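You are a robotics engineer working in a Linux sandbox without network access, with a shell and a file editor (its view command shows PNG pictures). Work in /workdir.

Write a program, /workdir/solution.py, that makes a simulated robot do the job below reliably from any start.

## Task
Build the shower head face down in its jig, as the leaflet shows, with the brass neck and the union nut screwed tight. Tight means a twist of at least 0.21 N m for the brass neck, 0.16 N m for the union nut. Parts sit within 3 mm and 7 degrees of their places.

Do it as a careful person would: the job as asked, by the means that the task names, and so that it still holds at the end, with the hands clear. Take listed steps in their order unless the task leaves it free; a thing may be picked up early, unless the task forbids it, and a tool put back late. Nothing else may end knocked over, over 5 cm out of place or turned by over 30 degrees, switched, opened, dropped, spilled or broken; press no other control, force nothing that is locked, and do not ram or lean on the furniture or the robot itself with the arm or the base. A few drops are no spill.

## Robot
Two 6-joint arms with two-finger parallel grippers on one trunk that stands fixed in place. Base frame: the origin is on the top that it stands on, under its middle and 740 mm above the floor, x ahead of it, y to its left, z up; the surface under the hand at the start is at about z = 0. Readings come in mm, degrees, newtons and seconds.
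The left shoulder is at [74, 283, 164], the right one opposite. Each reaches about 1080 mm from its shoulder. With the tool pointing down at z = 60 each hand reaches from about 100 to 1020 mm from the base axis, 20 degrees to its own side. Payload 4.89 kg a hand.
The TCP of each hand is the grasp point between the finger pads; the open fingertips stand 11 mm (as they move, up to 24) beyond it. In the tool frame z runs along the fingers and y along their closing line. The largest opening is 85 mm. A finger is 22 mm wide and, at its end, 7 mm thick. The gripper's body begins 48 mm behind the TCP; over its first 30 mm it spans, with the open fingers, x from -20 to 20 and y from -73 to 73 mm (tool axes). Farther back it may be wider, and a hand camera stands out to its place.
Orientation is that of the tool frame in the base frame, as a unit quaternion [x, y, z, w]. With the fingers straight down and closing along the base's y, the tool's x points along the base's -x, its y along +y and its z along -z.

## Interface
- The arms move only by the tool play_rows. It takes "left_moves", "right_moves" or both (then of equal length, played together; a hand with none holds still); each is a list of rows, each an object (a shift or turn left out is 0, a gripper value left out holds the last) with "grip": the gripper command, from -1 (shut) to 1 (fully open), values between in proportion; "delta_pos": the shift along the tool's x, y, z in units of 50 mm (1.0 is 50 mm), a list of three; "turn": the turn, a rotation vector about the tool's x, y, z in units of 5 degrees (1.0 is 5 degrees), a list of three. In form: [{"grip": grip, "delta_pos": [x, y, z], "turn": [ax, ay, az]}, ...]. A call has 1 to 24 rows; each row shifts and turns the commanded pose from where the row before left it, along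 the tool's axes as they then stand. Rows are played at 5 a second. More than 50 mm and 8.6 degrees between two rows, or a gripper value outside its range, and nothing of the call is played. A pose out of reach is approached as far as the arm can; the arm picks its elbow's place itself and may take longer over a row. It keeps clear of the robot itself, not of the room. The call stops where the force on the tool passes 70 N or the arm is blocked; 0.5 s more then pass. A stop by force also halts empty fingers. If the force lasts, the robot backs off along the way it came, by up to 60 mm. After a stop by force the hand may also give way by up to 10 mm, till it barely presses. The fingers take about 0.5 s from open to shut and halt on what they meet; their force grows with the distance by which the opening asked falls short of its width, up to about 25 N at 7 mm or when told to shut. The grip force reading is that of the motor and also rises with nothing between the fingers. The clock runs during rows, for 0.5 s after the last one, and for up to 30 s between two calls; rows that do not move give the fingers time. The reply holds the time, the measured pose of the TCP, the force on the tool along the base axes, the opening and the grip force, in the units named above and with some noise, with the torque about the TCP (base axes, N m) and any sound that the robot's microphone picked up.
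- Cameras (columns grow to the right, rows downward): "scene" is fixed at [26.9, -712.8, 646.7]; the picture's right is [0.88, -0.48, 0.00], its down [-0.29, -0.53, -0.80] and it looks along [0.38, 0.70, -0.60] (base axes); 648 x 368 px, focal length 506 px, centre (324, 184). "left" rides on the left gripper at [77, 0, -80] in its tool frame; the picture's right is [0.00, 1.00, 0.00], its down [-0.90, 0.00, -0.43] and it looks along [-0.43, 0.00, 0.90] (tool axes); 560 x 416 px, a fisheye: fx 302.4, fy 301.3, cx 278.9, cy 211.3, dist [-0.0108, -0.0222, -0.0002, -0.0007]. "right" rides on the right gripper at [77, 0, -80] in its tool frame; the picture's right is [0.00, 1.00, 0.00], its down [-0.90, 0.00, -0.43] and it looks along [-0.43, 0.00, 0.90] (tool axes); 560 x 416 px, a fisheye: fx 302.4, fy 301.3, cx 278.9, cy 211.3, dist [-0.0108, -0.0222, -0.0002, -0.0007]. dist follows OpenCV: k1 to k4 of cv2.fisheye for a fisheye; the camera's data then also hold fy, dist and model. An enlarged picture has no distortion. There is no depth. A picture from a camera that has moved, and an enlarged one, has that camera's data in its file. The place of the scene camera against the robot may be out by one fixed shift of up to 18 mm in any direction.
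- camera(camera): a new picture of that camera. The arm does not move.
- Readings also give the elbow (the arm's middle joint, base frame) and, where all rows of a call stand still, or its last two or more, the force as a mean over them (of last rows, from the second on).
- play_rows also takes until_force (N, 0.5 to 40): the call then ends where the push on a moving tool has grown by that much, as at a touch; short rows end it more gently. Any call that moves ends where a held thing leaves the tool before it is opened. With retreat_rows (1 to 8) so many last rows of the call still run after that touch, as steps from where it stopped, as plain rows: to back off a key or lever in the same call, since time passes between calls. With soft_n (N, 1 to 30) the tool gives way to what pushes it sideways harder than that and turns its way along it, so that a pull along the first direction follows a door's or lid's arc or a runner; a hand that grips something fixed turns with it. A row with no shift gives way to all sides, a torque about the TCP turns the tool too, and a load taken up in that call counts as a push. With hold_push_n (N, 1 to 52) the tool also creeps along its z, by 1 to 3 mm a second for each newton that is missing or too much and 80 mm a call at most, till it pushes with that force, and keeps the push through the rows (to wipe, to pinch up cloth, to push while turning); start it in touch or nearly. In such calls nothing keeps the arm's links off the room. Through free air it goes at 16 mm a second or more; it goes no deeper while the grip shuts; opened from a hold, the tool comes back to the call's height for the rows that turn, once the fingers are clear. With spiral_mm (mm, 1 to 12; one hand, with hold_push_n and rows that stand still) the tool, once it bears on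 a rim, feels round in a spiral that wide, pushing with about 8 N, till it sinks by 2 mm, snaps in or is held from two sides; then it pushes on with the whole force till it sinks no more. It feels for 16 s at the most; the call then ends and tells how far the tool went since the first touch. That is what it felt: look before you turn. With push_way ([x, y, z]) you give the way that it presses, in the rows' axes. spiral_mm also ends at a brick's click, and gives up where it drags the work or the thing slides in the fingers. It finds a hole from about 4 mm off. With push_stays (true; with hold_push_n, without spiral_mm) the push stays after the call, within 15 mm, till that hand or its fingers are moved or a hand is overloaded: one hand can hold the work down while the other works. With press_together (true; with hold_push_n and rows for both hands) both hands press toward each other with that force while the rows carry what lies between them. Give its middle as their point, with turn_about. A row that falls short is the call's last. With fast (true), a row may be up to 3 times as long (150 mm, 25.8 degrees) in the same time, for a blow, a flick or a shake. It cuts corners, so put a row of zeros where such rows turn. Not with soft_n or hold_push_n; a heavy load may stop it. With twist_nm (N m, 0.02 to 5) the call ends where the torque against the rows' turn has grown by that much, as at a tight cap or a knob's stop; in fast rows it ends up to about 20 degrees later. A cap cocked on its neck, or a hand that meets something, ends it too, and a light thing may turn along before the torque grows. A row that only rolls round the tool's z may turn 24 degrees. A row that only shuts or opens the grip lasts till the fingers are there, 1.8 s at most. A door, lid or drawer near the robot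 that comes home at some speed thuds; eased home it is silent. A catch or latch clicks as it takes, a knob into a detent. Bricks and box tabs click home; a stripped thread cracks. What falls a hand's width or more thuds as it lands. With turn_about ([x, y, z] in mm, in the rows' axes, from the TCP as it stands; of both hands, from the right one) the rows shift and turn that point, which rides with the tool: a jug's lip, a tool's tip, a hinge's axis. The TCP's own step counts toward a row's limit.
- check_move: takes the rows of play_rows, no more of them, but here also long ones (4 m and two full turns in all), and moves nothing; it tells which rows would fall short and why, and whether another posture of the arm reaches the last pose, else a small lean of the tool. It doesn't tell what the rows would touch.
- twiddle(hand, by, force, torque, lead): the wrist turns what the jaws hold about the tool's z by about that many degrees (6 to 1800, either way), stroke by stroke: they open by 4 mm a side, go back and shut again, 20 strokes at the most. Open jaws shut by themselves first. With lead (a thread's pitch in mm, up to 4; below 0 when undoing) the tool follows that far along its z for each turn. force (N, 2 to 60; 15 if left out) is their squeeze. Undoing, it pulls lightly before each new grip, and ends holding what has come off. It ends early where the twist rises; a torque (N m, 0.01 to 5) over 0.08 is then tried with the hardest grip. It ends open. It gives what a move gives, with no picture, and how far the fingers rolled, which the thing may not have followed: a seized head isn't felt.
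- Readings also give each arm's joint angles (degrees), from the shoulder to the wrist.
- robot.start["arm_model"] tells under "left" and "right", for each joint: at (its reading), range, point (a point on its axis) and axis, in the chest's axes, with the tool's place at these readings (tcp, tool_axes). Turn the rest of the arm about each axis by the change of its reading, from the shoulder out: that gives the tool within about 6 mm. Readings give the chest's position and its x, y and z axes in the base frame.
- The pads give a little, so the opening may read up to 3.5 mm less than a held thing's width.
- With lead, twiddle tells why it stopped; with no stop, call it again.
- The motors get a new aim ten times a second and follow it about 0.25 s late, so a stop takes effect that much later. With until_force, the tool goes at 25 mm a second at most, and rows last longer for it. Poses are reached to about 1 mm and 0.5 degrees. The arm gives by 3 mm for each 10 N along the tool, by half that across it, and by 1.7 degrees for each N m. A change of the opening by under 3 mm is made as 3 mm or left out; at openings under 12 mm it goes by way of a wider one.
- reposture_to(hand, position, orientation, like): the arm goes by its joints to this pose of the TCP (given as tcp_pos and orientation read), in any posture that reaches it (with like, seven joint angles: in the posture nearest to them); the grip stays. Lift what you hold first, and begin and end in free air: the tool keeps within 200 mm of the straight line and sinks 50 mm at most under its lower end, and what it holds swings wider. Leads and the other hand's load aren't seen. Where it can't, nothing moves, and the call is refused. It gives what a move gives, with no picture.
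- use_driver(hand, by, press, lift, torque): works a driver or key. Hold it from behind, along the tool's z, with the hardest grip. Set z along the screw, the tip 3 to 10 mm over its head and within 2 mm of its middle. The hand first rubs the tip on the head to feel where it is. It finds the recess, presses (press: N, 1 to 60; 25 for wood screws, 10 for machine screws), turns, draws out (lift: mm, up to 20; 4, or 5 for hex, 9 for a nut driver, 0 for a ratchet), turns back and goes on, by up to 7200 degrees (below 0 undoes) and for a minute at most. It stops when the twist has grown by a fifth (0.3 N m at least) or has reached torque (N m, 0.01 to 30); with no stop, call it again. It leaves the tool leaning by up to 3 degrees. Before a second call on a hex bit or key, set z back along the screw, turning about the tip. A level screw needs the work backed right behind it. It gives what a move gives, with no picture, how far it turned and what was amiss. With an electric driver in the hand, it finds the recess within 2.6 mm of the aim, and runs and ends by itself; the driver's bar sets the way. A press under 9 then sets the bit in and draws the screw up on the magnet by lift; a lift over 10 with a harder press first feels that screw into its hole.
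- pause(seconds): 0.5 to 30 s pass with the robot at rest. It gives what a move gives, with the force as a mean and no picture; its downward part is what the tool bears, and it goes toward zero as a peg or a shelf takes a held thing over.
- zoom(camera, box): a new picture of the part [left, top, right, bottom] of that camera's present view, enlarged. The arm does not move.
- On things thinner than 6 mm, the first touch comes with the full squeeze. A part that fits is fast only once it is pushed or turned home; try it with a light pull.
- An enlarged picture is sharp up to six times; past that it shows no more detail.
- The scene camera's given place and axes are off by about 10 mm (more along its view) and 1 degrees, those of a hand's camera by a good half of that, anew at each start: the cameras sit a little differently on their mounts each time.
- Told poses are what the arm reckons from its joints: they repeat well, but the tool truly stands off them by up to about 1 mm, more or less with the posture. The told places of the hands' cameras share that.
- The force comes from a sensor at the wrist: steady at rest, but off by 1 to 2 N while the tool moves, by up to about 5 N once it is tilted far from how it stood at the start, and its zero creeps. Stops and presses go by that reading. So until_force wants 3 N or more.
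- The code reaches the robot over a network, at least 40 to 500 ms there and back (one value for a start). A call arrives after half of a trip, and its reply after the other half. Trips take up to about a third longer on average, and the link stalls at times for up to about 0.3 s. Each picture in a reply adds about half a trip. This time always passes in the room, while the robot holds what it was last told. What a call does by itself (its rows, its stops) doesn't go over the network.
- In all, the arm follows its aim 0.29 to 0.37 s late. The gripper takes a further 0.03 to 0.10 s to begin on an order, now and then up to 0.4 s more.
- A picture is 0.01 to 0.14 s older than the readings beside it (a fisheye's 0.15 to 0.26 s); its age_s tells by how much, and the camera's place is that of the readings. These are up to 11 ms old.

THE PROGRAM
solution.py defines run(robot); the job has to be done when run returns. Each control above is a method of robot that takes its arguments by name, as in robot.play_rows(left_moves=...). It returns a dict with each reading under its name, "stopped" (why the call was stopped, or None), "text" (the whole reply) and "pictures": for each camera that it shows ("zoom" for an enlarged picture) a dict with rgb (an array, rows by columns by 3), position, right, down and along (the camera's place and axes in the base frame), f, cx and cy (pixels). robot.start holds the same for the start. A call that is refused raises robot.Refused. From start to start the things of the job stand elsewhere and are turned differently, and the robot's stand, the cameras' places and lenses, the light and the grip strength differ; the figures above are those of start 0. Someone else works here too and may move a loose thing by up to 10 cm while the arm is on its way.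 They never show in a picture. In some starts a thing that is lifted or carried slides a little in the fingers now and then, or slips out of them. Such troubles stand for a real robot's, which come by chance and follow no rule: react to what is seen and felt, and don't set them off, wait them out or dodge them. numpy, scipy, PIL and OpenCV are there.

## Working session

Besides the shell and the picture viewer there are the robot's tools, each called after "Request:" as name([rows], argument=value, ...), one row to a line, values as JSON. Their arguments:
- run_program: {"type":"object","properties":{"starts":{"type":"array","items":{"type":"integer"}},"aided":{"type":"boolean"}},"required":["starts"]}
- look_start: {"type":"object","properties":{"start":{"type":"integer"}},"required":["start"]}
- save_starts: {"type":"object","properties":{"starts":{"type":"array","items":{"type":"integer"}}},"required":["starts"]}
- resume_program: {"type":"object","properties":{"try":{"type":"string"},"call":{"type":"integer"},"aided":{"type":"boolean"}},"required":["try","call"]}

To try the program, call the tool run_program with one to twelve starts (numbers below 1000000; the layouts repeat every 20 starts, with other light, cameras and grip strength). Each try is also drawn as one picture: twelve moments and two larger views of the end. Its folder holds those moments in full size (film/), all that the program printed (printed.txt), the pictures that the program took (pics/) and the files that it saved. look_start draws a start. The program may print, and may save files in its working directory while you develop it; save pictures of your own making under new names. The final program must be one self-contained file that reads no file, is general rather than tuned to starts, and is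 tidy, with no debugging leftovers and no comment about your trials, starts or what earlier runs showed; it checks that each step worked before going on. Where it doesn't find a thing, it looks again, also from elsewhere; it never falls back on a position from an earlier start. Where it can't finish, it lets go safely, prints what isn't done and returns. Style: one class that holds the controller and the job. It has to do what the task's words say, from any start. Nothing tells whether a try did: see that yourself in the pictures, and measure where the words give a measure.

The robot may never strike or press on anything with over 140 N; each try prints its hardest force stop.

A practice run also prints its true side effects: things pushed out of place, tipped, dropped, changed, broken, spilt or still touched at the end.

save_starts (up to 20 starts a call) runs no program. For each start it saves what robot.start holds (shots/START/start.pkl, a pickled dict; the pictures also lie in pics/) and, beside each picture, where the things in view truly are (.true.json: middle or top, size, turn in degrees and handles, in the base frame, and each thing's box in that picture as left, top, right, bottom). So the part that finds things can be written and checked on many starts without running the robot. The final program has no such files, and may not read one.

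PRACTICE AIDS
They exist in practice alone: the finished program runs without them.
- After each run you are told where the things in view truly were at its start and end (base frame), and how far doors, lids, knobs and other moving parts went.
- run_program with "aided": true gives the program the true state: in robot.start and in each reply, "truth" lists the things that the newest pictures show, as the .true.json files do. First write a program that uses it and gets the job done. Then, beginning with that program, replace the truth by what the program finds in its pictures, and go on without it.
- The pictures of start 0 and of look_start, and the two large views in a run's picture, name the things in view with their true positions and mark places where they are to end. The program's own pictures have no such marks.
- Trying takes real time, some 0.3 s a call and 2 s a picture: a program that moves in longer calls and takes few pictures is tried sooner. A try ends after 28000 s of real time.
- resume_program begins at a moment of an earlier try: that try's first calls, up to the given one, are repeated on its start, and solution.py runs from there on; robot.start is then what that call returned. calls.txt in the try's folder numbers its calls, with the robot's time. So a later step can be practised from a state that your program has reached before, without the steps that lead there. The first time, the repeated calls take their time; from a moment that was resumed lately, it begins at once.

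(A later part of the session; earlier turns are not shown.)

View /workdir/tmp/m2.png

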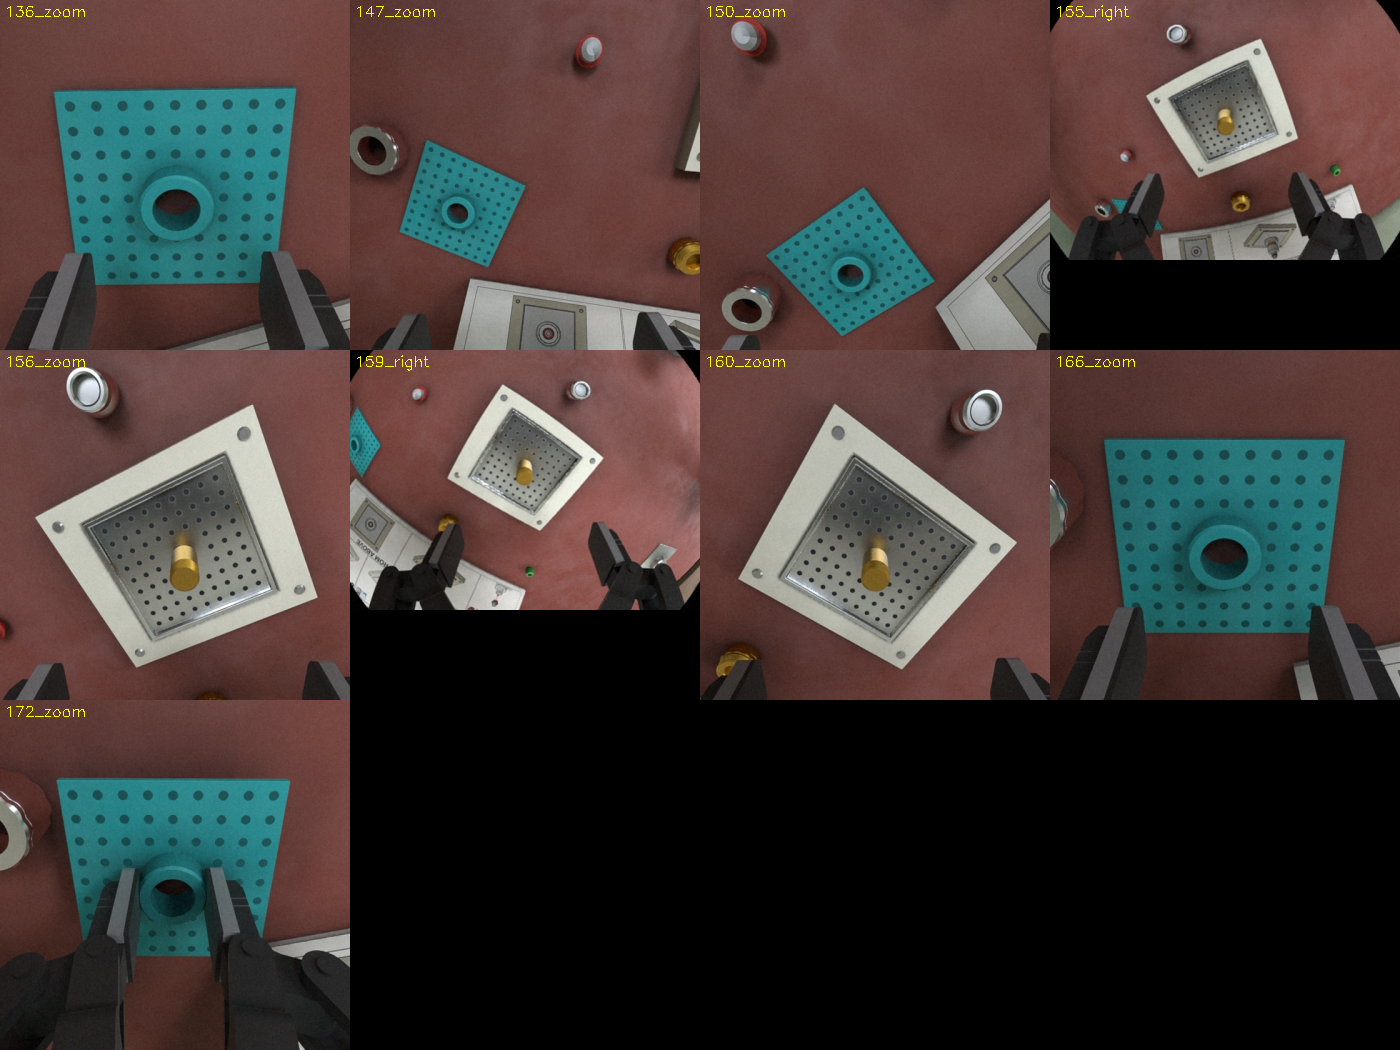

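```bash
cd /workdir; cmp solution.py dev/sol.py && cmp solution.py runs/037_start1103/solution.py && cmp solution.py runs/036_start100/solution.py && echo same; cat runs/03[67]_*/printed.txt | sed 's/^At the [a-z ]*: //' | sort | uniq -c; grep -l slipped runs/03[67]_*/printed.txt; grep -l "isn't where" runs/03[67]_*/printed.txt
```

```text
same
     24 The shower head is built.
      6 it isn't where it was seen.
      6 it slipped out of the fingers.
      1 the fingers didn't close on it.
runs/037_start1000/printed.txt
runs/037_start1022/printed.txt
runs/037_start496/printed.txt
runs/037_start559/printed.txt
runs/036_start142/printed.txt
runs/036_start184/printed.txt
runs/036_start331/printed.txt
runs/037_start1000/printed.txt
runs/037_start1022/printed.txt
runs/037_start433/printed.txt
```

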